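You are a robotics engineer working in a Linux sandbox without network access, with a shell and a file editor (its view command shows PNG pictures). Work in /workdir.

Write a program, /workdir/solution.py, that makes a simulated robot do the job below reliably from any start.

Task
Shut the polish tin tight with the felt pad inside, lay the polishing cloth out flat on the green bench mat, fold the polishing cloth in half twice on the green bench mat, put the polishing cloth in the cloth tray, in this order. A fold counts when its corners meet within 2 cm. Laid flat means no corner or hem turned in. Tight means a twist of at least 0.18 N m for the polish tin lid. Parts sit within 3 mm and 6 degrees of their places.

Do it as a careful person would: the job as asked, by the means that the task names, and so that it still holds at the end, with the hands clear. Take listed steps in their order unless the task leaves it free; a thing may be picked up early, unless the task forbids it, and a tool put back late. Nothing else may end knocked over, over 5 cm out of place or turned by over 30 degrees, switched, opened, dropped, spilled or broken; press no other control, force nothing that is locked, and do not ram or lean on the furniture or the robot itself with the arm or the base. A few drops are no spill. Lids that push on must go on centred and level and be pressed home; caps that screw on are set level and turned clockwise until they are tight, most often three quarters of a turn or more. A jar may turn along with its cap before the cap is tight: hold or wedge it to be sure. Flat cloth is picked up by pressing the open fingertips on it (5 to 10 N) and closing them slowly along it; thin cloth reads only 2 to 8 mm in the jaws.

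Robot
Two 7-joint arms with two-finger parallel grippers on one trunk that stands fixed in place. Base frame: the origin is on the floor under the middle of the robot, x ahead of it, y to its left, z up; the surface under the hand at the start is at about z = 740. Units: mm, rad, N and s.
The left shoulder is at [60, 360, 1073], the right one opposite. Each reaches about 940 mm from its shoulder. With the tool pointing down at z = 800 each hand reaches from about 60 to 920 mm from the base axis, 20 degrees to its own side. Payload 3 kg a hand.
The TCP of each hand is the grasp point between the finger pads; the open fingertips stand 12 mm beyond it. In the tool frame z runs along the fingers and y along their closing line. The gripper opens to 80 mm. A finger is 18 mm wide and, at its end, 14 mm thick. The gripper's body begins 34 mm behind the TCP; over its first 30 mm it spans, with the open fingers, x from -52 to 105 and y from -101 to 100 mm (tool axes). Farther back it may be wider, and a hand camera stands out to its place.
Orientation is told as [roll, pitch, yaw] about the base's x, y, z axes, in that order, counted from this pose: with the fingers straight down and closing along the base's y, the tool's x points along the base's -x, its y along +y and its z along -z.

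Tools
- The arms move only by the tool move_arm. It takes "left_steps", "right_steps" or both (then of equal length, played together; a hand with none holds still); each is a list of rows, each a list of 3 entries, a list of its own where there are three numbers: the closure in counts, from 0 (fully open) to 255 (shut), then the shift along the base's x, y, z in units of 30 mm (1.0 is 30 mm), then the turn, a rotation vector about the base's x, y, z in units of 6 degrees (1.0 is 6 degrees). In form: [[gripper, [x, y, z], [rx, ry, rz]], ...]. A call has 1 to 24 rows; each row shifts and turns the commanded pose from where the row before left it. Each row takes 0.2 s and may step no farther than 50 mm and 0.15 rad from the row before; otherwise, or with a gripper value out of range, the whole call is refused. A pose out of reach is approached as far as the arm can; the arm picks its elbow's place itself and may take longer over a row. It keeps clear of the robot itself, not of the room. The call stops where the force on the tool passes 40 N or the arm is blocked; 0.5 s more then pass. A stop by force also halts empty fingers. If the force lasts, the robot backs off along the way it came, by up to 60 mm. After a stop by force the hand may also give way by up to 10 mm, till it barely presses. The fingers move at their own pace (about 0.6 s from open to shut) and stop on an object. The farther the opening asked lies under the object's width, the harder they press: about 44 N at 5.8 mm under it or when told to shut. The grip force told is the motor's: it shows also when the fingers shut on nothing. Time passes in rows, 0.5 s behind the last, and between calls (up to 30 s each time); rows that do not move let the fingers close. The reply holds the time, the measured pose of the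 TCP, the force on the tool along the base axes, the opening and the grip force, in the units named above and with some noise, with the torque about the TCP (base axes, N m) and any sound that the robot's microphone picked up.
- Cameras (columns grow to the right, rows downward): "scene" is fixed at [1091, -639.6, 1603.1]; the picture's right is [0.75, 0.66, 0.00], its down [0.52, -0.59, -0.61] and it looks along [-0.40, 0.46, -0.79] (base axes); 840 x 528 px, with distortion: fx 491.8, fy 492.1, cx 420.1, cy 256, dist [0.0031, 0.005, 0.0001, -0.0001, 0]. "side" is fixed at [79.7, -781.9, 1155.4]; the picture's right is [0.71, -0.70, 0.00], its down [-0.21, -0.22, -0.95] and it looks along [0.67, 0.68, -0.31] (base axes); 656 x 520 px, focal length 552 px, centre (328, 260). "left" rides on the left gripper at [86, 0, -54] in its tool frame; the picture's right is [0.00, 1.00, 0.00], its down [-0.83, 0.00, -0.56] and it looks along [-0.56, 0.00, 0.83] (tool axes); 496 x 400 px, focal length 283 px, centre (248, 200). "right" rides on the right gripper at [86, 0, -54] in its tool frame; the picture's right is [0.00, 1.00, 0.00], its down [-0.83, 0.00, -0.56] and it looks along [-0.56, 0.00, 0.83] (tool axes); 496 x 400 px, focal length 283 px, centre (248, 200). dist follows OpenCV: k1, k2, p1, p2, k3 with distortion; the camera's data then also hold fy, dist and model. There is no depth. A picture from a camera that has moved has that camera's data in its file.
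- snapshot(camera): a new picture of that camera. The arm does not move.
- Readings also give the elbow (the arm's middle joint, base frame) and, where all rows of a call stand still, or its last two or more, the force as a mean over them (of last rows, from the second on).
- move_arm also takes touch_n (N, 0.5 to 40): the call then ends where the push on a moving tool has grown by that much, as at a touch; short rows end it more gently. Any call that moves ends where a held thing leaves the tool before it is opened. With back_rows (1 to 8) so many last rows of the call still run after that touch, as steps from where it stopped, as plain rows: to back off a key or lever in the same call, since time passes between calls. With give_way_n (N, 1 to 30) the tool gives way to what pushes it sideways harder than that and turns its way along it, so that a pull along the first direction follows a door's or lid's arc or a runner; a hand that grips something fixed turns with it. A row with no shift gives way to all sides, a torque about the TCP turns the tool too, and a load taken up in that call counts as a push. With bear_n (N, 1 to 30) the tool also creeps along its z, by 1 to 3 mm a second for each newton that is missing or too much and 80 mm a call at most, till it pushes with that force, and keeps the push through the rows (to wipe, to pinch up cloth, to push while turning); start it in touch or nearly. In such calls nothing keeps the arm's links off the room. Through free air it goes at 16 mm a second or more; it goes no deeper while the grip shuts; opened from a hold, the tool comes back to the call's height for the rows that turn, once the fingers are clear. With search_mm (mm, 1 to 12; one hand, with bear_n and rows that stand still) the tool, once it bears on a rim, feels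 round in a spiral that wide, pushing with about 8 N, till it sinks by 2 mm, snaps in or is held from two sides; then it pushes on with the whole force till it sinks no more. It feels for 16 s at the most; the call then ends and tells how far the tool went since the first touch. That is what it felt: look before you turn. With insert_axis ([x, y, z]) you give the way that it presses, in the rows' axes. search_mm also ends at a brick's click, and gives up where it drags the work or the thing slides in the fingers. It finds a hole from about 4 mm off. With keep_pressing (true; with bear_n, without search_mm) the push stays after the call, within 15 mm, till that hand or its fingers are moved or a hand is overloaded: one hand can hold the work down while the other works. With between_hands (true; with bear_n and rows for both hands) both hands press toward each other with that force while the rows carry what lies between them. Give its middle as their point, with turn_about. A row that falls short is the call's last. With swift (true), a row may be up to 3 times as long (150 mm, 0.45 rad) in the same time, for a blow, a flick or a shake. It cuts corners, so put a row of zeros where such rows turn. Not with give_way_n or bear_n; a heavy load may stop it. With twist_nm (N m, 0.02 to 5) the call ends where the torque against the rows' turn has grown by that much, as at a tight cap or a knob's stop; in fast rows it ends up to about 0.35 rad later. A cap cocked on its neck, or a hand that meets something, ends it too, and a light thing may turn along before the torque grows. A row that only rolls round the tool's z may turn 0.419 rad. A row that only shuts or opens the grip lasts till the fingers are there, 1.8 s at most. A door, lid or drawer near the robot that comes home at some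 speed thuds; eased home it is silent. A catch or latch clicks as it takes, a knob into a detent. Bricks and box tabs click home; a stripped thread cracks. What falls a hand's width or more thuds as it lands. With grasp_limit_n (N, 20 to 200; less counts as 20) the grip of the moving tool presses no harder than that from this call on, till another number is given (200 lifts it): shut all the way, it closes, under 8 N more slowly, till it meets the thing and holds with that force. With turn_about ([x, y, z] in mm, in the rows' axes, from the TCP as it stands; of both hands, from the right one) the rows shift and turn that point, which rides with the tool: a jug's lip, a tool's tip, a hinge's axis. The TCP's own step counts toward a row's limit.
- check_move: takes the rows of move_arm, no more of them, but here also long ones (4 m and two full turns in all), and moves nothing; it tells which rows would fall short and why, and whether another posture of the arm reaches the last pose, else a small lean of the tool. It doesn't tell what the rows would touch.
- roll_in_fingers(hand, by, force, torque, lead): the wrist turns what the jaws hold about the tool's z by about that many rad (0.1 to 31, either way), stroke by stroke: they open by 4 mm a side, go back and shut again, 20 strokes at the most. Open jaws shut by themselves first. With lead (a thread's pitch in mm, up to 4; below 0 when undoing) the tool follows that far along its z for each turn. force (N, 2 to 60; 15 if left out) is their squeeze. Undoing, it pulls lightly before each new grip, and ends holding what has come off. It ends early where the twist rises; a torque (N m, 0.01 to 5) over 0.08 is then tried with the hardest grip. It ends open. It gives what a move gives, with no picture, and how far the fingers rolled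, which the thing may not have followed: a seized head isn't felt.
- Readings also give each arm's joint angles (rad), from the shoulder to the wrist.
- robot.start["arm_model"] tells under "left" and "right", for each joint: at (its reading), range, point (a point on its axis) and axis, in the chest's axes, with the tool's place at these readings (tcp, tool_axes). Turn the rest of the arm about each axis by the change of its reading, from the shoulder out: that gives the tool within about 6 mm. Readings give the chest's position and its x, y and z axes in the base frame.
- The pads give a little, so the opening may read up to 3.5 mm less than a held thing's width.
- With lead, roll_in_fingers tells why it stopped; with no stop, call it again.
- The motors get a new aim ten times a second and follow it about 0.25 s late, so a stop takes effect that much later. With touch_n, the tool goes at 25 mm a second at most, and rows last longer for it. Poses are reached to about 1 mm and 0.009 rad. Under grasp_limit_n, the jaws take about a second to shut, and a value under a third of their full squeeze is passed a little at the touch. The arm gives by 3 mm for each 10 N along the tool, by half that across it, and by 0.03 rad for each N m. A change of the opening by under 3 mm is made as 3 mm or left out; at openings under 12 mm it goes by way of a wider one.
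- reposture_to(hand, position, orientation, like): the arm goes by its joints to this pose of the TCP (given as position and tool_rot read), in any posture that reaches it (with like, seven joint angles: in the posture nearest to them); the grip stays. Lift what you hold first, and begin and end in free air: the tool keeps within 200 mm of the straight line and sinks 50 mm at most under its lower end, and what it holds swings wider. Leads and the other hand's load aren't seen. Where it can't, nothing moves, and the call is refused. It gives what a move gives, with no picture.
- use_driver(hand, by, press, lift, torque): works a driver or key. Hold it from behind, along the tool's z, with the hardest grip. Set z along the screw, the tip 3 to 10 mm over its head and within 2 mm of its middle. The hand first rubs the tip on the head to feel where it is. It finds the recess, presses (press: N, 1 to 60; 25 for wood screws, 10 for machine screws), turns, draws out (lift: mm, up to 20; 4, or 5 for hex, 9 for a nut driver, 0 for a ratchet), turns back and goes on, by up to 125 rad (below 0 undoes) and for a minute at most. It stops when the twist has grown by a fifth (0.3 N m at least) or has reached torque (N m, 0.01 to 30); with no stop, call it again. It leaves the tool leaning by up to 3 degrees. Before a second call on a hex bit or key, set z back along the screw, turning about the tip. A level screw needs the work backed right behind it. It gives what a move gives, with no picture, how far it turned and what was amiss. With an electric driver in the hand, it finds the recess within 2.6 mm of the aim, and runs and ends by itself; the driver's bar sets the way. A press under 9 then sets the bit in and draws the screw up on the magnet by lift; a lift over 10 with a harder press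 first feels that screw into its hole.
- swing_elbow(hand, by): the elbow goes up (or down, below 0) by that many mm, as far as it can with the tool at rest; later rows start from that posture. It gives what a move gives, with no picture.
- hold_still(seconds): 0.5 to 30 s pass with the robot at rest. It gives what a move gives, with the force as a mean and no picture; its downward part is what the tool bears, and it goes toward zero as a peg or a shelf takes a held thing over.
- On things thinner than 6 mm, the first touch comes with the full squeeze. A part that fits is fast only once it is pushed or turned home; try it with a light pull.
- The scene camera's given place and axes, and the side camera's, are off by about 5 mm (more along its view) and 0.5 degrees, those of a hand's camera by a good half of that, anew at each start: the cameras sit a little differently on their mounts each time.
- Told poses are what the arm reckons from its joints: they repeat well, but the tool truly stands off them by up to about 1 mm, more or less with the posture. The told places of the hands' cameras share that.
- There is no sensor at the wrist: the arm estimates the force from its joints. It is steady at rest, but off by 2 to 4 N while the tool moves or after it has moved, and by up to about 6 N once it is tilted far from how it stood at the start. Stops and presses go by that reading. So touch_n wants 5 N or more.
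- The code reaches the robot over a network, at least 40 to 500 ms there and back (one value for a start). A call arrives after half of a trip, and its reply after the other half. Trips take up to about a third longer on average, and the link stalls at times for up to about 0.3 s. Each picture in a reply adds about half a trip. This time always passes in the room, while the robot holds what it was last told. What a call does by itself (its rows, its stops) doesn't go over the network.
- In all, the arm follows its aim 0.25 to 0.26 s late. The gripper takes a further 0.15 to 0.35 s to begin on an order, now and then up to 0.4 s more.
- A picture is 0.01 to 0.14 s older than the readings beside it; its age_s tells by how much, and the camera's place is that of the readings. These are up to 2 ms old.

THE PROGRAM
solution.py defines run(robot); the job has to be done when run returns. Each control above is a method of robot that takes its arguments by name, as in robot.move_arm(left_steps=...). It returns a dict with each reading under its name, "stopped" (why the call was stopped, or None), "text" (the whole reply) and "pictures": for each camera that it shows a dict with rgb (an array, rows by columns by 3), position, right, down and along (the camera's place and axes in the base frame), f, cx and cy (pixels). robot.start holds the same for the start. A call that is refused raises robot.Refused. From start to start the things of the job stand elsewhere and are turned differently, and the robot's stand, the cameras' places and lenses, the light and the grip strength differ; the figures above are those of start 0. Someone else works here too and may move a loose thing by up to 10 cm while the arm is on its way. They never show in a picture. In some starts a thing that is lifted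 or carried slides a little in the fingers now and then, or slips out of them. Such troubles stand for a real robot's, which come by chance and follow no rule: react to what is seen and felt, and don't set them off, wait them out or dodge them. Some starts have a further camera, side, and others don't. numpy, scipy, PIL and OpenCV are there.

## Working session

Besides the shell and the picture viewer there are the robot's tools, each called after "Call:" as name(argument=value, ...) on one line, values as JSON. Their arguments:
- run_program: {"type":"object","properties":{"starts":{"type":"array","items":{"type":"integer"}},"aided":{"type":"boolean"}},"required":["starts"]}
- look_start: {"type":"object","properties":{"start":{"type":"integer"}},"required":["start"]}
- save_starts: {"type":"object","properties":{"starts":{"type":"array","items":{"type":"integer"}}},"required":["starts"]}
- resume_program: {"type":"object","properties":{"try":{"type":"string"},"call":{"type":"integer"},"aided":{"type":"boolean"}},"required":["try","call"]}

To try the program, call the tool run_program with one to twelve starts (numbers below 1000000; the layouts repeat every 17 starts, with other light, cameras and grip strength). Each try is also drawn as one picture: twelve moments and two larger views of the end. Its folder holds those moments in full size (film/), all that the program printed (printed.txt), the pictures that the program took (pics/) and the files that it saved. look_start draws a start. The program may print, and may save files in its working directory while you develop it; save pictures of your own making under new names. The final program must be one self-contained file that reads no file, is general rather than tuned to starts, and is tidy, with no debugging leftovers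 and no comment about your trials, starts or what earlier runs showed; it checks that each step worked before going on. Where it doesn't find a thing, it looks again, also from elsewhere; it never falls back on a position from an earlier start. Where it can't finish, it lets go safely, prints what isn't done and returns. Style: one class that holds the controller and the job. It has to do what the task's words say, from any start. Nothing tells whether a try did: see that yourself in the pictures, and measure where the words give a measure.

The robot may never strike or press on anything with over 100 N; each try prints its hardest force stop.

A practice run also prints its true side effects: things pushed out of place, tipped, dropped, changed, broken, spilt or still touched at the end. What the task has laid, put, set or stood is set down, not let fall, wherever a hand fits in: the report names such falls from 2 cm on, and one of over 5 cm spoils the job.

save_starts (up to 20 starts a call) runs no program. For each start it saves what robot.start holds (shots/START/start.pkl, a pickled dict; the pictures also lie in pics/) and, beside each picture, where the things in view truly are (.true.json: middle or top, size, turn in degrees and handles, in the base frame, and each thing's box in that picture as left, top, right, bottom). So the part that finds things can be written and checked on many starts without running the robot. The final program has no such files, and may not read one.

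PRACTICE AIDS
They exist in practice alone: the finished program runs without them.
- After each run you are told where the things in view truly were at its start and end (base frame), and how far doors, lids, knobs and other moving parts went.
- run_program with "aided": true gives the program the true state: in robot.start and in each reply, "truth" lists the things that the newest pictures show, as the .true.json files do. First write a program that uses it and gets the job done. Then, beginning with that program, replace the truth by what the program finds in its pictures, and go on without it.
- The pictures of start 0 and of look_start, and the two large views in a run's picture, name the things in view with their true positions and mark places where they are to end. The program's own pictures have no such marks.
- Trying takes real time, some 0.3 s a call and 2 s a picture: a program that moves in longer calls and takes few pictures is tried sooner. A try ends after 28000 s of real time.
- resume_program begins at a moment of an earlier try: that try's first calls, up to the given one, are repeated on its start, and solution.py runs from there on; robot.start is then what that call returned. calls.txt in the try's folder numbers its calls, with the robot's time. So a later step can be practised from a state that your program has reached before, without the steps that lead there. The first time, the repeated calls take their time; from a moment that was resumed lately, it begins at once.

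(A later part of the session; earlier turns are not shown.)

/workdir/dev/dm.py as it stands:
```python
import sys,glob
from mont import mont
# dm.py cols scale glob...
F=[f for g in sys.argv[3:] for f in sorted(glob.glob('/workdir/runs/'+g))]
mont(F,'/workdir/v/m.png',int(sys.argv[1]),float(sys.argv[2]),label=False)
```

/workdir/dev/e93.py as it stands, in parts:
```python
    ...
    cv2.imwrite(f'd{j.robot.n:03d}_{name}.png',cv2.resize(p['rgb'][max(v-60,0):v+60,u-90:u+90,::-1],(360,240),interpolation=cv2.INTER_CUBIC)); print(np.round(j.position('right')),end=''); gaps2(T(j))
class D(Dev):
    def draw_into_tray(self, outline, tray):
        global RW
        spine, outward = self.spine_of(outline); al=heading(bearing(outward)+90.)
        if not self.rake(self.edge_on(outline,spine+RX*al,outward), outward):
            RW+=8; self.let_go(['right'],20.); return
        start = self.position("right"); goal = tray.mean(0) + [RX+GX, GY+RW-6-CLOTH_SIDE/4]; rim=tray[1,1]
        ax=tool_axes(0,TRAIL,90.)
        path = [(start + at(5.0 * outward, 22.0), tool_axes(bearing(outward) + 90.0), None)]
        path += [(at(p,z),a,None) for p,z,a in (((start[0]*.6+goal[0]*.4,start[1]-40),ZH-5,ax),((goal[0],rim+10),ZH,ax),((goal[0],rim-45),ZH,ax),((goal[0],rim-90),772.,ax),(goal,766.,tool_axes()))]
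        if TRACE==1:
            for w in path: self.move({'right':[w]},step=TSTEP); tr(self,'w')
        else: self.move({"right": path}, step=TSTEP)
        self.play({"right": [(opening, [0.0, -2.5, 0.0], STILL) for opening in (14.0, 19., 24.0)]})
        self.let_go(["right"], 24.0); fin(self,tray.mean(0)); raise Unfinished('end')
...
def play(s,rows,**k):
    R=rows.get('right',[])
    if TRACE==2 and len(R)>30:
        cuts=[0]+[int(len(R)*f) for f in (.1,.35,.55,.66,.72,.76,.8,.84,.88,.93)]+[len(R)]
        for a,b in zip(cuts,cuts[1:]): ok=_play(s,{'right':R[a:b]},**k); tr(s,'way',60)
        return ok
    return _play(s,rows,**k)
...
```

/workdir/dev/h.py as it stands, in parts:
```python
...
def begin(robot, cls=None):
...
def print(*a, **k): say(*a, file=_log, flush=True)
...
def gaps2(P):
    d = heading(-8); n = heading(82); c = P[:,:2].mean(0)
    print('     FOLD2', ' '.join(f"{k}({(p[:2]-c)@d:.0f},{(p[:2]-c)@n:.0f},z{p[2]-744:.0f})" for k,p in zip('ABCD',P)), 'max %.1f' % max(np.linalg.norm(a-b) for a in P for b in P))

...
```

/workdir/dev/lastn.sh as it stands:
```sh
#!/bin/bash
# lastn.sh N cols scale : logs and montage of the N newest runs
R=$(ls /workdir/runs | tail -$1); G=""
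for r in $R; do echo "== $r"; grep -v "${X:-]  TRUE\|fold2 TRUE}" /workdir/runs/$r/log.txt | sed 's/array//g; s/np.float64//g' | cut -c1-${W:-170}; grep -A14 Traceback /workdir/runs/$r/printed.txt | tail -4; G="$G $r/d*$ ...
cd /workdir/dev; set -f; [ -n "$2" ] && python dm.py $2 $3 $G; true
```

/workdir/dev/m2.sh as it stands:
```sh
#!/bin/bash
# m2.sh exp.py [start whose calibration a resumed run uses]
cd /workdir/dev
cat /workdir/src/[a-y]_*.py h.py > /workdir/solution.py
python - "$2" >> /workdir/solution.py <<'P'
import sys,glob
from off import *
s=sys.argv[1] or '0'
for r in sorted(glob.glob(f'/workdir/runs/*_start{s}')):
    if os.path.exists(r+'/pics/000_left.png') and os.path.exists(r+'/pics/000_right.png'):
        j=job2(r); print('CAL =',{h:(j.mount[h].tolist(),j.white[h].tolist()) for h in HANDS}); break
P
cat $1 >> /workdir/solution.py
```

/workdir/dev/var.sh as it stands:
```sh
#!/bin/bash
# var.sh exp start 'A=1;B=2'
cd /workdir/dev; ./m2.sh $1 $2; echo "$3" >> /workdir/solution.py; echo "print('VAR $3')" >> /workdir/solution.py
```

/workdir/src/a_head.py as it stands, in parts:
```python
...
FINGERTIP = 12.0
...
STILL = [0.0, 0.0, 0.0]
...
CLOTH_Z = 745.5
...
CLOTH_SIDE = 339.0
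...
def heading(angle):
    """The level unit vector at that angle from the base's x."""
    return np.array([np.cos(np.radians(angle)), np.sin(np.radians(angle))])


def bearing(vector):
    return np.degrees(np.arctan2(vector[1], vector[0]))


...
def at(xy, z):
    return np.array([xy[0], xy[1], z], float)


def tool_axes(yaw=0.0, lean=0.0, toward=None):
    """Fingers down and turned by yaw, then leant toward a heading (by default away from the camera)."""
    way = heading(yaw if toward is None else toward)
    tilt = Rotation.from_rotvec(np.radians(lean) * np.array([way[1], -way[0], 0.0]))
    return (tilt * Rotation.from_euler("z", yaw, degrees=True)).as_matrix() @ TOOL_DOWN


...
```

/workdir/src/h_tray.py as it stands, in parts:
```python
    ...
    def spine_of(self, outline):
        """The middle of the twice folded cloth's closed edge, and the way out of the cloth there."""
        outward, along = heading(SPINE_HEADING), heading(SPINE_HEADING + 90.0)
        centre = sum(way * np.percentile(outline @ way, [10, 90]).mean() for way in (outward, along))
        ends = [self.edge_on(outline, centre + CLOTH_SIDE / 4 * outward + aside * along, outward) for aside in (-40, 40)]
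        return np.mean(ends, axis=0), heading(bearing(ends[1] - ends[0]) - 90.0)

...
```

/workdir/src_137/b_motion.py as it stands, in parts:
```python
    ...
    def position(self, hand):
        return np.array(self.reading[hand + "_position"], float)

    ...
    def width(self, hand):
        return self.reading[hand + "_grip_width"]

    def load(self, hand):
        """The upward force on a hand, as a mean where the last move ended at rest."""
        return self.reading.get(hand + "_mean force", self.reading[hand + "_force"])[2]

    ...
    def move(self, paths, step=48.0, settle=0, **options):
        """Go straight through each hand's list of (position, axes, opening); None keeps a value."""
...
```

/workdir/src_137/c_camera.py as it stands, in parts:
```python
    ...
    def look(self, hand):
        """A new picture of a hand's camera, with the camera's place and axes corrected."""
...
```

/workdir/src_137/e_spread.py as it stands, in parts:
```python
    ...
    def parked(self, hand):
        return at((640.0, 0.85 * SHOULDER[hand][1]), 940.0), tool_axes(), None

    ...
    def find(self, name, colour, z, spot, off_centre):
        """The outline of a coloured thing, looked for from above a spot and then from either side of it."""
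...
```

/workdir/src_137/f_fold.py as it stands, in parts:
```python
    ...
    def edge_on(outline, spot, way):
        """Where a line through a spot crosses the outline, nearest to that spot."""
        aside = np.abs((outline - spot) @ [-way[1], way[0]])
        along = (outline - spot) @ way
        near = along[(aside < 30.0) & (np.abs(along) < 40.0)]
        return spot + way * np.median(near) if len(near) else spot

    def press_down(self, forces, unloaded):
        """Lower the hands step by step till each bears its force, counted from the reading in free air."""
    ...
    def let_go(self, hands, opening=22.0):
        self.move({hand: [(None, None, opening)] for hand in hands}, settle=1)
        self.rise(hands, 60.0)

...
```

View /workdir/v/m.png

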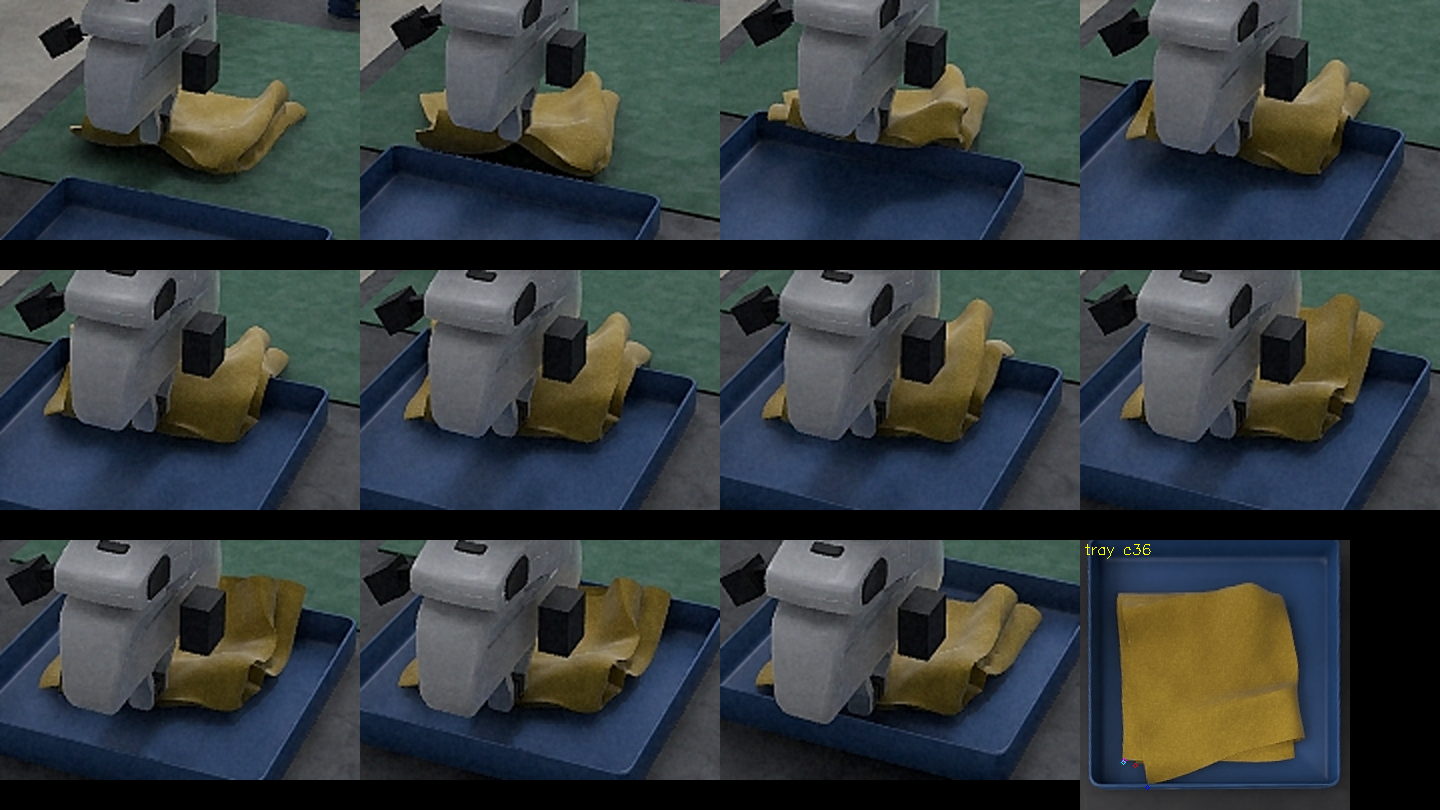

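```bash
cd /workdir/dev; cat > e94.py <<'E'
def T(j): return np.array(j.robot.truth['polishing cloth']['own_corners'])
RF=10.;RT=5.;GAPO=6.;RX=-62.;RW=44.;PICS=1
def hand(j,name):
    im=j.look('right')['rgb'].clip(0,255).astype(np.uint8)[...,::-1]; cv2.imwrite(f'd{j.robot.n:03d}_{name}.png', im[170:400,88:408].copy())
def rake(self,spot,outward):
    axes = tool_axes(bearing(outward)+90., RT, bearing(-outward))
    place = spot - (RW / 2 - GAPO) * outward - FINGERTIP * axes[:2, 2]
    self.move({"left": [self.parked("left")], "right": [(at(place, 830.0), axes, RW),]})
    self.move({"right": [(at(place, 790.), axes, RW)]}, step=25.0,settle=3); un={'right':self.load('right')}
    self.move({"right": [(at(place, 763.), axes, RW)]}, step=10.0,settle=3)
    self.press_down({'right':RF},un)
    if PICS: hand(self,'p')
    ops=[*np.arange(RW - 4.0, 11.0, -4.0), 0.0]
    for part in np.array_split(ops,4 if PICS else 1):
        self.play({"right": [(o, at(-2.0 * outward, 0.0), STILL) for o in part]+[(part[-1],STILL,STILL)]*2}, grasp_limit_n=200)
        if PICS: hand(self,'s')
    print('  load',self.load('right')-un['right'])
    self.play({"right": [(0.0, [0, 0, RF/4], STILL)] * 2 + [(0.0, STILL, STILL)] * 3})
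    print("  raked", self.width("right"), self.position("right"))
def trial(j,cfg):
    globals().update(cfg); o=j.find("cloth","yellow",CLOTH_Z+3,np.array([700,-120.]),80.); sp,out=j.spine_of(o); al=heading(bearing(out)+90); print(cfg,end=''); gaps2(T(j))
    rake(j,j.edge_on(o,sp+RX*al,out),out); p=j.position('right')
    j.move({'right':[(p+at(0*out,22),None,None)]},step=8.); hand(j,'up'); gaps2(T(j))
    j.move({'right':[(p+at(40*out,40),None,None)]},step=8.); hand(j,'pull'); gaps2(T(j))
    j.move({'right':[(p+at(55*out,6),None,None)]},step=8.); j.let_go(['right'],24.); hand(j,'end'); gaps2(T(j))
def run(robot):
    j = begin(robot, Dev); j.mat=np.array([[552,-267],[979,168.]])
    for c in CFG: trial(j,c)
E
./var.sh e94.py 98 'CFG=[dict()]'
```

```text
(no output)
```

Call:
resume_program(try="145_start98", call=215, aided=true)

```text
start 98: the program ran to its end; ended at 424 s after 25 calls; force stops 0; side effects: none; picture: runs/158_start98/film.png
truly, at the start (base frame, mm): polish tin middle [729.0, 239.0, 760.0], turned -95.0 degrees; felt pad middle [846.0, 340.0, 746.0], turned -59.0 degrees; polish tin lid middle [824.0, 233.0, 746.0], turned -81.0 degrees; polishing cloth middle [765.0, -29.0, 759.0], its own corners [[660.0, 30.0, 745.0], [696.0, -147.0, 745.0], [853.0, -96.0, 745.0], [822.0, 88.0, 745.0]], 33% lying open; green bench mat top [765.0, -50.0, 744.0], turned -90.0 degrees; cloth tray top [765.0, -415.0, 744.0], turned -90.0 degrees; cloth tray middle [765.0, -415.0, 755.0], turned -90.0 degrees
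truly, at the end (base frame, mm): polish tin middle [752.0, 236.0, 760.0], turned -109.0 degrees; polish tin lid middle [752.0, 236.0, 776.0], turned -100.0 degrees; polishing cloth middle [682.0, -165.0, 749.0], its own corners [[580.0, -101.0, 750.0], [596.0, -99.0, 745.0], [601.0, -92.0, 746.0], [597.0, -93.0, 748.0]], 27% lying open; green bench mat top [765.0, -50.0, 744.0], turned -90.0 degrees; cloth tray top [765.0, -415.0, 744.0], turned -90.0 degrees; cloth tray middle [765.0, -415.0, 755.0], turned -90.0 degrees
```

```bash
cd /workdir; X='rect\|TRUE\|VAR\|tray ' dev/lastn.sh 1 4 1.2 | sed 's/ *FOLD2//' | cut -c1-150
```

```text
== 158_start98
{}
 A(-6,3,z6) B(-2,-9,z1) C(5,1,z3) D(4,5,z4) max 15.6
  lack [11.6] [763.1]
  lack [5.] [759.2]
  lack [-0.] [759.]
  [13] stop=stopped in row 4 (right hand): the held thing left the tool; ('r', [628.3, -184.8, 760.8], [-0.6, -1.4, 3.5], 14.6) 
  load 4.24
  raked 9.4 [ 629.  -180.2  765.1]
 A(-9,0,z6) B(-1,-8,z1) C(6,2,z3) D(4,5,z4) max 15.3
 A(-12,-6,z6) B(3,-3,z1) C(6,4,z2) D(3,5,z4) max 21.6
 A(-13,-7,z6) B(3,-2,z1) C(7,5,z2) D(3,4,z4) max 23.2
```

View /workdir/v/m.png

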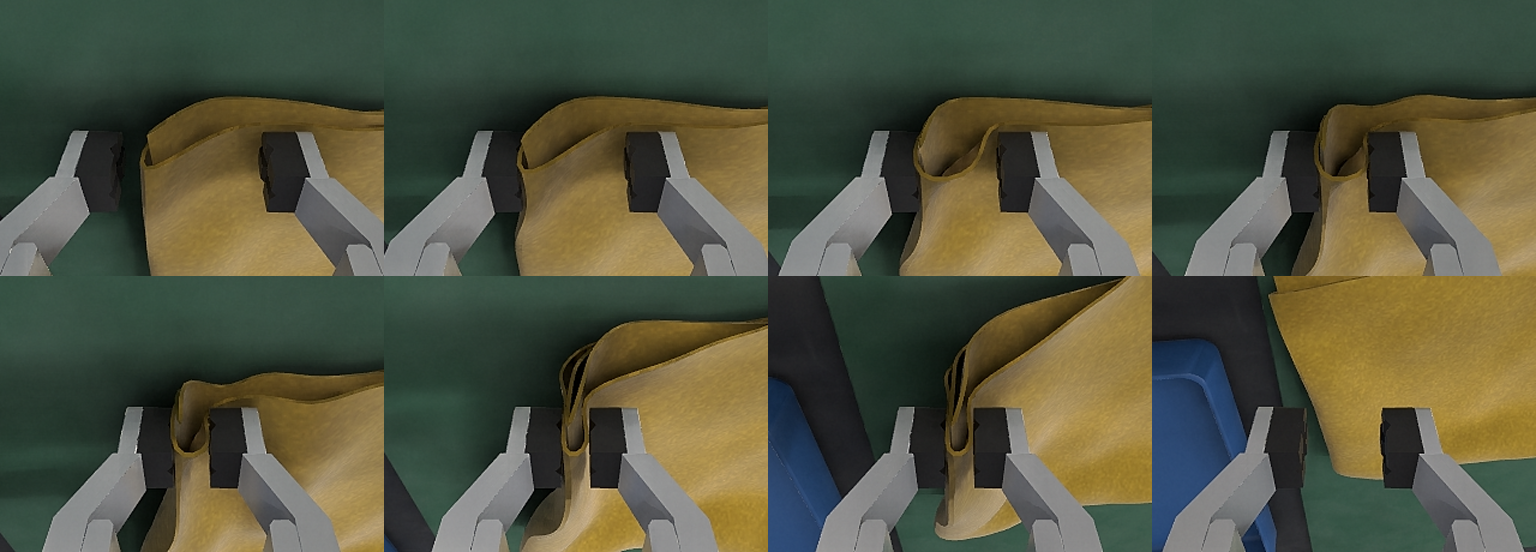

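```bash
cd /workdir/dev; python - <<'E'
s=open('e93.py').read()
s=s.replace("class D(Dev):\n","""RF=10.;RT=4.;GAPO=5.;ROLL=12.;RW=48.
class D(Dev):
    def rake(self,spot,outward):
        axes = tool_axes(bearing(outward)+90., RT, bearing(-outward))
        place = spot - (RW / 2 - GAPO) * outward - FINGERTIP * axes[:2, 2]
        self.move({"left": [self.parked("left")], "right": [(at(place, 830.0), axes, RW),]})
        self.move({"right": [(at(place, 790.), axes, RW)]}, step=25.0,settle=3); un={'right':self.load('right')}
        self.move({"right": [(at(place, 763.), axes, RW)]}, step=10.0,settle=3)
        self.press_down({'right':RF},un)
        ops=[*np.arange(RW - 4.0, 11.0, -4.0), 0.0]
        self.play({"right": [(RW,at(-ROLL/4*outward,0),STILL)]*4+[(o, at(-2.0 * outward, -0.15), STILL) for o in ops]}, grasp_limit_n=200)
        self.play({"right": [(0.,STILL,STILL)]})
        self.play({"right": [(0.0, [0, 0, RF/4], STILL)] * 2 + [(0.0, STILL, STILL)] * 3})
        self.look('right'); print("  raked", self.width("right"), self.position("right"),end=''); gaps2(T(self))
        return 1.2 < self.width("right") < 16.0
""").replace("GY+RW-6-CLOTH_SIDE/4","GY+RW-6+ROLL-CLOTH_SIDE/4")
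open('e93.py','w').write(s)
E
./var.sh e93.py 98 'RX=10.'
```

```text
(no output)
```

Call:
resume_program(try="145_start98", call=215, aided=true)

```text
start 98: the program ran to its end; ended at 434 s after 22 calls; force stops 0; side effects: none; picture: runs/159_start98/film.png
truly, at the start (base frame, mm): polish tin middle [729.0, 239.0, 760.0], turned -95.0 degrees; felt pad middle [846.0, 340.0, 746.0], turned -59.0 degrees; polish tin lid middle [824.0, 233.0, 746.0], turned -81.0 degrees; polishing cloth middle [765.0, -29.0, 759.0], its own corners [[660.0, 30.0, 745.0], [696.0, -147.0, 745.0], [853.0, -96.0, 745.0], [822.0, 88.0, 745.0]], 33% lying open; green bench mat top [765.0, -50.0, 744.0], turned -90.0 degrees; cloth tray top [765.0, -415.0, 744.0], turned -90.0 degrees; cloth tray middle [765.0, -415.0, 755.0], turned -90.0 degrees
truly, at the end (base frame, mm): polish tin middle [752.0, 236.0, 760.0], turned -109.0 degrees; polish tin lid middle [752.0, 236.0, 776.0], turned -100.0 degrees; polishing cloth middle [764.0, -395.0, 749.0], its own corners [[666.0, -328.0, 745.0], [684.0, -313.0, 746.0], [693.0, -313.0, 747.0], [688.0, -311.0, 749.0]], 27% lying open; green bench mat top [765.0, -50.0, 744.0], turned -90.0 degrees; cloth tray top [765.0, -415.0, 744.0], turned -90.0 degrees; cloth tray middle [765.0, -415.0, 755.0], turned -90.0 degrees
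```

```bash
cd /workdir/dev; ./var.sh e93.py 82 'RX=10.'
```

```text
(no output)
```

Call:
resume_program(try="137_start82", call=186, aided=true)

```text
start 82: the program ran to its end; ended at 362 s after 21 calls; force stops 0; side effects: none; picture: runs/160_start82/film.png
truly, at the start (base frame, mm): polish tin middle [645.0, 238.0, 760.0], turned -65.0 degrees; felt pad middle [679.0, 353.0, 746.0], turned -54.0 degrees; polish tin lid middle [832.0, 255.0, 746.0], turned -79.0 degrees; polishing cloth middle [765.0, -29.0, 759.0], its own corners [[660.0, 30.0, 745.0], [696.0, -147.0, 745.0], [853.0, -96.0, 745.0], [822.0, 88.0, 745.0]], 33% lying open; green bench mat top [765.0, -50.0, 744.0], turned -90.0 degrees; cloth tray top [765.0, -415.0, 744.0], turned -90.0 degrees; cloth tray middle [765.0, -415.0, 755.0], turned -90.0 degrees
truly, at the end (base frame, mm): polish tin middle [661.0, 236.0, 760.0], turned -89.0 degrees; polish tin lid middle [661.0, 236.0, 776.0], turned -115.0 degrees; polishing cloth middle [763.0, -400.0, 749.0], its own corners [[661.0, -340.0, 747.0], [685.0, -320.0, 746.0], [691.0, -318.0, 747.0], [682.0, -316.0, 749.0]], 27% lying open; green bench mat top [765.0, -50.0, 744.0], turned -90.0 degrees; cloth tray top [765.0, -415.0, 744.0], turned -90.0 degrees; cloth tray middle [765.0, -415.0, 755.0], turned -90.0 degrees
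```

```bash
cd /workdir/dev; ./var.sh e93.py 103 'RX=10.'
```

```text
(no output)
```

Call:
resume_program(try="145_start103", call=203, aided=true)

```text
start 103: the program ran to its end; ended at 402 s after 21 calls; force stops 0; side effects: none; picture: runs/161_start103/film.png
truly, at the start (base frame, mm): polish tin middle [687.0, 235.0, 760.0], turned -112.0 degrees; felt pad middle [807.0, 321.0, 746.0], turned -122.0 degrees; polish tin lid middle [805.0, 237.0, 746.0], turned -76.0 degrees; polishing cloth middle [765.0, -29.0, 759.0], its own corners [[660.0, 30.0, 745.0], [696.0, -147.0, 745.0], [853.0, -96.0, 745.0], [822.0, 88.0, 745.0]], 33% lying open; green bench mat top [765.0, -50.0, 744.0], turned -90.0 degrees; cloth tray top [765.0, -415.0, 744.0], turned -90.0 degrees; cloth tray middle [765.0, -415.0, 755.0], turned -90.0 degrees
truly, at the end (base frame, mm): polish tin middle [702.0, 229.0, 760.0], turned 174.0 degrees; polish tin lid middle [702.0, 229.0, 776.0], turned -158.0 degrees; polishing cloth middle [767.0, -410.0, 749.0], its own corners [[662.0, -346.0, 745.0], [688.0, -329.0, 745.0], [695.0, -330.0, 747.0], [692.0, -328.0, 749.0]], 27% lying open; green bench mat top [765.0, -50.0, 744.0], turned -90.0 degrees; cloth tray top [765.0, -415.0, 744.0], turned -90.0 degrees; cloth tray middle [765.0, -415.0, 755.0], turned -90.0 degrees
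```

```bash
cd /workdir; X='rect\|TRUE\|VAR\|tray \|lack' dev/lastn.sh 3 4 1 | sed 's/,z[0-9]*//g; s/ *FOLD2//' | cut -c1-150
```

```text
== 159_start98
 A(-6,3) B(-2,-9) C(5,1) D(4,5) max 15.6
  raked 10.3 [ 700.6 -168.5  761.3]
 A(-6,6) B(-3,-13) C(5,2) D(4,6) max 20.4
 A(-15,-14) B(1,3) C(10,5) D(4,6) max 31.0
== 160_start82
 A(-10,1) B(4,-2) C(7,-0) D(-1,1) max 17.9
  raked 3.4 [ 694.2 -171.6  761.5]
 A(-11,4) B(3,-7) C(8,0) D(-0,3) max 19.4
 A(-16,-19) B(5,4) C(10,7) D(1,8) max 37.2
== 161_start103
 A(-6,3) B(-3,-6) C(4,-1) D(5,4) max 12.2
  raked 4.3 [ 700.4 -161.9  759.3]
 A(-9,-0) B(-1,-4) C(5,-0) D(5,5) max 14.5
 A(-20,-16) B(3,5) C(10,5) D(7,6) max 36.7
```

View /workdir/v/m.png

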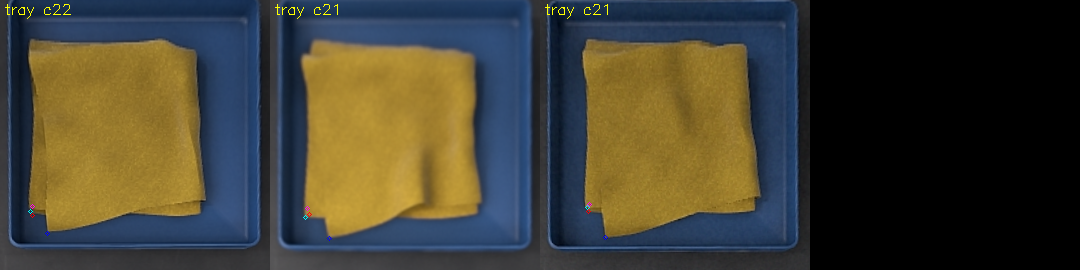

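```bash
cd /workdir/src; wc -l *.py; cat a_head.py h_tray.py i_job.py g_match.py
```

```text
   98 a_head.py
   73 b_motion.py
   89 c_camera.py
  217 d_tin.py
  155 e_spread.py
  118 f_fold.py
  106 g_fold2.py
   49 g_match.py
   58 h_tray.py
   48 i_job.py
 1011 total
"""Shut the polish tin over its pad, then spread, fold twice and put away the polishing cloth.

Lengths are in mm and angles in degrees, in the base frame, unless a name says otherwise.
"""
import collections
import itertools

import cv2
import numpy as np
from scipy.ndimage import gaussian_filter1d, map_coordinates, maximum_filter, minimum_filter1d
from scipy.optimize import least_squares
from scipy.spatial.transform import Rotation

STEPS = ("shut the polish tin over the felt pad", "lay the cloth out flat", "fold the cloth twice",
         "put the cloth in the tray")
HANDS = ("left", "right")
SHOULDER = {"left": np.array([60.0, 360.0, 1073.0]), "right": np.array([60.0, -360.0, 1073.0])}
TOOL_DOWN = np.diag([-1.0, 1.0, -1.0])
CAMERA_PLACE = np.array([86.0, 0.0, -54.0])
CAMERA_AXES = np.array([[0.0, 1.0, 0.0], [-0.8264, 0.0, -0.563], [-0.563, 0.0, 0.8264]])
OPEN = 80.0
FINGERTIP = 12.0
FINGER_HALF_WIDTH = 9.0
DRAG_REACH = 866.0
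STILL = [0.0, 0.0, 0.0]

Disc = collections.namedtuple("Disc", "name radius top warm clear")
PAD = Disc("felt pad", 20.8, 752.0, False, 0.8)
LID = Disc("lid", 28.9, 752.0, False, 0.65)
TIN = Disc("tin", 23.5, 780.0, True, 0.82)
PAD_IN_TIN = Disc("felt pad", 20.8, 779.0, False, 0.75)
LID_ON_TIN = Disc("lidded tin", 28.5, 783.0, False, 0.65)
HOVER_Z = 822.0
NECK_Z = 788.6
TABLE_Z = 740.0
MAT_Z = 744.0
TRAY_RIM_Z = 770.0
CLOTH_Z = 745.5
PACKET_Z = 748.0
CLOTH_SIDE = 339.0
DIAGONALS = np.array([[-1.0, 1.0], [-1.0, -1.0], [1.0, -1.0], [1.0, 1.0]])
SHEAR = 2.0
TENSION = 1.0
SKEW = 18.0
SPINE_HEADING = 262.0
LAY_PATH = ((220.0, 935.0), (210.0, 915.0), (160.0, 888.0), (105.0, 848.0), (60.0, 808.0), (30.0, 778.0), (18.0, 768.0))
INSET=12.0;LEAD=(0.5,3.);WR=49.;FORCE=14.;LFORCE=10.;OFF=dict(left=0.,right=-1.5);W1=58.;SLIDE=14.;SLIDE1=35.
TPATH=((160.,815.),(125.,790.),(100.,772.),(0.,766.));TSTEP=8.;PLEAN=0.;NTRY=5;AIM=(7.,5.);BLIND=8.;TOL=(3.6,4.5);PX=50.;PY=20.
Z1=805.;Z2=820.;Z3=815.;RW=26.;YAW=4.;RX=55;RA=0;RO=0;WAY=-60;GOAL=(-10,-12);WIPE=dict(left=7.,right=9.)


class Unfinished(Exception):
    """A step of the job could not be done."""


def heading(angle):
    """The level unit vector at that angle from the base's x."""
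    return np.array([np.cos(np.radians(angle)), np.sin(np.radians(angle))])


def bearing(vector):
    return np.degrees(np.arctan2(vector[1], vector[0]))


def unit(vector):
    return vector / max(np.linalg.norm(vector), 1e-9)


def at(xy, z):
    return np.array([xy[0], xy[1], z], float)


def tool_axes(yaw=0.0, lean=0.0, toward=None):
    """Fingers down and turned by yaw, then leant toward a heading (by default away from the camera)."""
    way = heading(yaw if toward is None else toward)
    tilt = Rotation.from_rotvec(np.radians(lean) * np.array([way[1], -way[0], 0.0]))
    return (tilt * Rotation.from_euler("z", yaw, degrees=True)).as_matrix() @ TOOL_DOWN


def closure(opening):
    return float(np.clip(255.0 * (1.0 - opening / OPEN), 0.0, 255.0))


class PolishJob:
    """The controller and the job."""

    def __init__(self, robot):
        self.robot = robot
        self.reading = robot.start
        self.opening = {hand: min(self.width(hand), OPEN) for hand in HANDS}
        self.mount = {hand: np.zeros(6) for hand in HANDS}
        self.white = {hand: np.ones(3) for hand in HANDS}
        self.mat = None
        self.tin = None
        self.view = None
        self.neighbours = []
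        self.steps_done = 0



    # ------------------------------------------------------- putting the cloth away

    def rake(self, spot, outward):
        """Gather all layers at a folded edge: the inner finger stays put while the outer one sweeps the edge in."""
        axes = tool_axes(bearing(outward) + 90.0, 5.0, bearing(-outward))
        place = spot - (RW / 2 - 6.0) * outward - FINGERTIP * axes[:2, 2]
        self.move({"left": [self.parked("left")], "right": [(at(place, 830.0), axes, RW)]})
        self.move({"right": [(at(place, MAT_Z + 22.0), axes, RW)]}, step=25.0)
        sweep = [(opening, at(-2.0 * outward, 0.0), STILL) for opening in (*np.arange(RW - 4.0, 11.0, -4.0), 0.0)]
        self.play({"right": [(RW, STILL, STILL)] * 7 + sweep + [(0.0, STILL, STILL)]},
                  bear_n=8.0, insert_axis=[0, 0, -1], grasp_limit_n=200)
        self.play({"right": [(0.0, [0, 0, 2.0], STILL)] * 2 + [(0.0, STILL, STILL)] * 3})
        print("  raked", self.width("right"), self.position("right"))
        return 1.2 < self.width("right") < 16.0

    def spine_of(self, outline):
        """The middle of the twice folded cloth's closed edge, and the way out of the cloth there."""
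        outward, along = heading(SPINE_HEADING), heading(SPINE_HEADING + 90.0)
        centre = sum(way * np.percentile(outline @ way, [10, 90]).mean() for way in (outward, along))
        ends = [self.edge_on(outline, centre + CLOTH_SIDE / 4 * outward + aside * along, outward) for aside in (-40, 40)]
        return np.mean(ends, axis=0), heading(bearing(ends[1] - ends[0]) - 90.0)

    def draw_into_tray(self, outline, tray):
        """Draw the folded cloth by its closed edge over the tray's rim and let it go inside."""
        spine, outward = self.spine_of(outline)
        print("  tray", tray.ravel(), "spine", spine, bearing(outward))
        if self.rake(self.edge_on(outline, spine + RX * heading(bearing(outward) + 90.0), outward), outward):
            start, way = self.position("right"), heading(WAY)
            goal = tray.mean(0) + GOAL + [RX, RW - 6.0 - CLOTH_SIDE / 4]
            path = [(start + at(5.0 * outward, 30.0), tool_axes(bearing(outward) + 90.0), None),
                    (at(start[:2] + 40.0 * outward, Z1), None, None)] * bool(start[1] > tray[1, 1])
            path += [(at(goal - back * way, z), tool_axes(YAW), None)
                     for back, z in TPATH
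                     if back == 0.0 or (goal - back * way)[1] < start[1]]
            if self.move({"right": path}, step=TSTEP):
                self.play({"right": [(opening, [0.0, -2.0, 0.0], STILL) for opening in (14.0, 20.0)]})
        self.let_go(["right"], 20.0)

    def put_away(self):
        """Bring the folded cloth into the tray; False if it came out of its folds on the mat."""
        spot = self.mat[0] + [CLOTH_SIDE / 2, CLOTH_SIDE / 2]
        beside = np.array([self.mat[:, 0].mean(), self.mat[0, 1] - 150.0])
        for _ in range(5):
            rim = self.find("cloth tray", "blue", TRAY_RIM_Z, beside, 50.0)
            tray = np.array([rim.min(0), rim.max(0)], float)
            outline = self.find("cloth", "yellow", CLOTH_Z + 3.0, spot, 80.0)
            folded = self.is_rectangle(outline, CLOTH_SIDE / 2, CLOTH_SIDE / 2)
            if np.all((outline > tray[0]) & (outline < tray[1])):
                if folded:
                    return True
                raise Unfinished("the cloth has come out of its folds in the tray")
            if not folded and outline[:, 1].min() > tray[1, 1]:
                return False
            self.draw_into_tray(outline, tray)
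            spot = self.position("right")[:2] + [-RX, CLOTH_SIDE / 4]
        raise Unfinished("the cloth does not lie inside the tray")

    # --------------------------------------------------------------- the job

    def prepare(self):
        """Calibrate the hand cameras and find the mat."""
        for hand in HANDS:
            picture = self.robot.start["pictures"][hand]
            for _ in range(3):
                if self.calibrate(hand, picture):
                    break
                self.rise([hand], -40.0, settle=2)
                picture = self.robot.snapshot(camera=hand)["pictures"][hand]
        outline = self.find("bench mat", "green", MAT_Z, np.array([750.0, 0.0]), 25.0)
        self.mat = np.array([outline.min(0), outline.max(0)], float)

    def fold_and_put_away(self):
        """Do the cloth's steps; whenever a fold goes wrong, lay the cloth flat and begin again."""
        for _ in range(4):
            self.steps_done = 1
            corners = self.lay_flat()
            self.steps_done = 2
            doubled = self.fold_across(corners) and self.match_corners()
            if doubled and self.fold_along(*doubled):
                self.steps_done = 3
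                if self.put_away():
                    self.steps_done = 4
                    return
        self.steps_done = 2
        raise Unfinished("the folds do not come out even")

    def withdraw(self):
        """Set down whatever is still held, and park both hands."""
        for hand in HANDS:
            if self.opening[hand] == 0.0 and self.width(hand) > 1.2:
                self.move({hand: [(at(self.position(hand), 758.0), None, None)]}, step=5.0, touch_n=8.0)
                self.move({hand: [(None, None, min(self.width(hand) + 20.0, OPEN))]}, settle=3)
            if self.position(hand)[2] < HOVER_Z:
                self.rise([hand], 70.0)
        self.move({hand: [self.parked(hand)] for hand in HANDS})

    def run(self):
        try:
            self.prepare()
            self.shut_tin()
            self.fold_and_put_away()
        except (Unfinished, self.robot.Refused) as problem:
            print(f"Stopped: {problem}. Not done: {'; '.join(STEPS[self.steps_done:])}.")
        self.withdraw()

    def top_edge(self, view, spot, inward):
        """How far inward of a spot the innermost step in shade lies, which is the top layer's edge, and its slant."""
        depths, sides = np.arange(-15.0, 55.0, 0.25), np.arange(-11.0, 11.1)
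        spots = spot + depths[None, :, None] * inward + sides[:, None, None] * np.array([-inward[1], inward[0]])
        red = np.nan_to_num(self.colours(view, spots, PACKET_Z))[..., 0]
        shade = np.log(cv2.GaussianBlur(red, (0, 0), sigmaX=1.2, sigmaY=1.0) + 5.0)
        step = 8.0 * (gaussian_filter1d(shade, 2.5, order=1) - gaussian_filter1d(shade, 10.0, order=1).clip(0.0))
        gaps, slants = np.meshgrid(np.arange(-8.0, 40.0, 0.25), np.arange(-0.36, 0.361, 0.015))
        lines = gaps[..., None] + slants[..., None] * sides
        strength = map_coordinates(step, np.broadcast_arrays(np.arange(len(sides)), (lines - depths[0]) * 4), order=1)
        clear = strength.clip(-0.06, 0.06).mean(2).max(0) > 0.026
        if not clear.any():
            return 0.0, 0.0
        innermost = np.abs(gaps - gaps[0, clear].max() + 1.0) <= 1.5
        best = np.where(innermost, strength.clip(-0.2, 0.2).mean(2), -1.0).argmax()
        return gaps.flat[best], slants.flat[best]

    def top_corner(self, tip, ways):
        """The corner of the box round all layers at a tip, and how far along the ways the top layer's lies from it."""
        view = self.peer_at({"right": (tip, ways.sum(0))}, PLEAN)["right"]
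        grid = np.dstack(np.meshgrid(np.arange(-35.0, 30.0, 0.5), np.arange(-35.0, 30.0, 0.5)))
        cloth = self.painted(self.colours(view, tip + grid @ ways, PACKET_Z), "yellow")
        cloth = cv2.medianBlur(cloth.astype(np.uint8), 5) > 0
        if not cloth.any():
            raise Unfinished("the folded cloth's corners are not seen")
        box = tip + grid[cloth].min(0) @ ways
        down = self.top_edge(view, box + 32.0 * ways[0], ways[1])[0]
        along = self.top_edge(view, box + (down + 14.0) * ways[1], ways[0])[0]
        down, slant = self.top_edge(view, box + (along + 14.0) * ways[0], ways[1])
        return box, np.array([along, down - 14.0 * slant])

    def even_top_layer(self, outline):
        """Slide the top layer of the twice folded cloth till its corner lies just inside the other three."""
        outward = self.spine_of(outline)[1]
        ways = np.array([heading(bearing(outward) + 90.0), outward])
        tip = outline[(outline @ ways.sum(0)).argmin()].astype(float)
        for _ in range(NTRY):
            tip, gap = self.top_corner(tip, ways)
            miss = np.array(AIM) - gap
            if gap[0] < 3.5:
                miss[0] = BLIND + 0.3 * max(-miss[1], 0.0)
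            print("  top gap", gap, "miss", miss)
            if abs(miss[0]) < TOL[0] and miss[1] > -TOL[1]:
                return True
            miss[1] = min(miss[1], 0.0)
            start = tip + (gap + [PX if miss[0] > 0 else 22.0, PY]) @ ways
            self.drag({"right": (start, start + (miss + 3.5 * unit(miss)) @ ways)})
        return False
```

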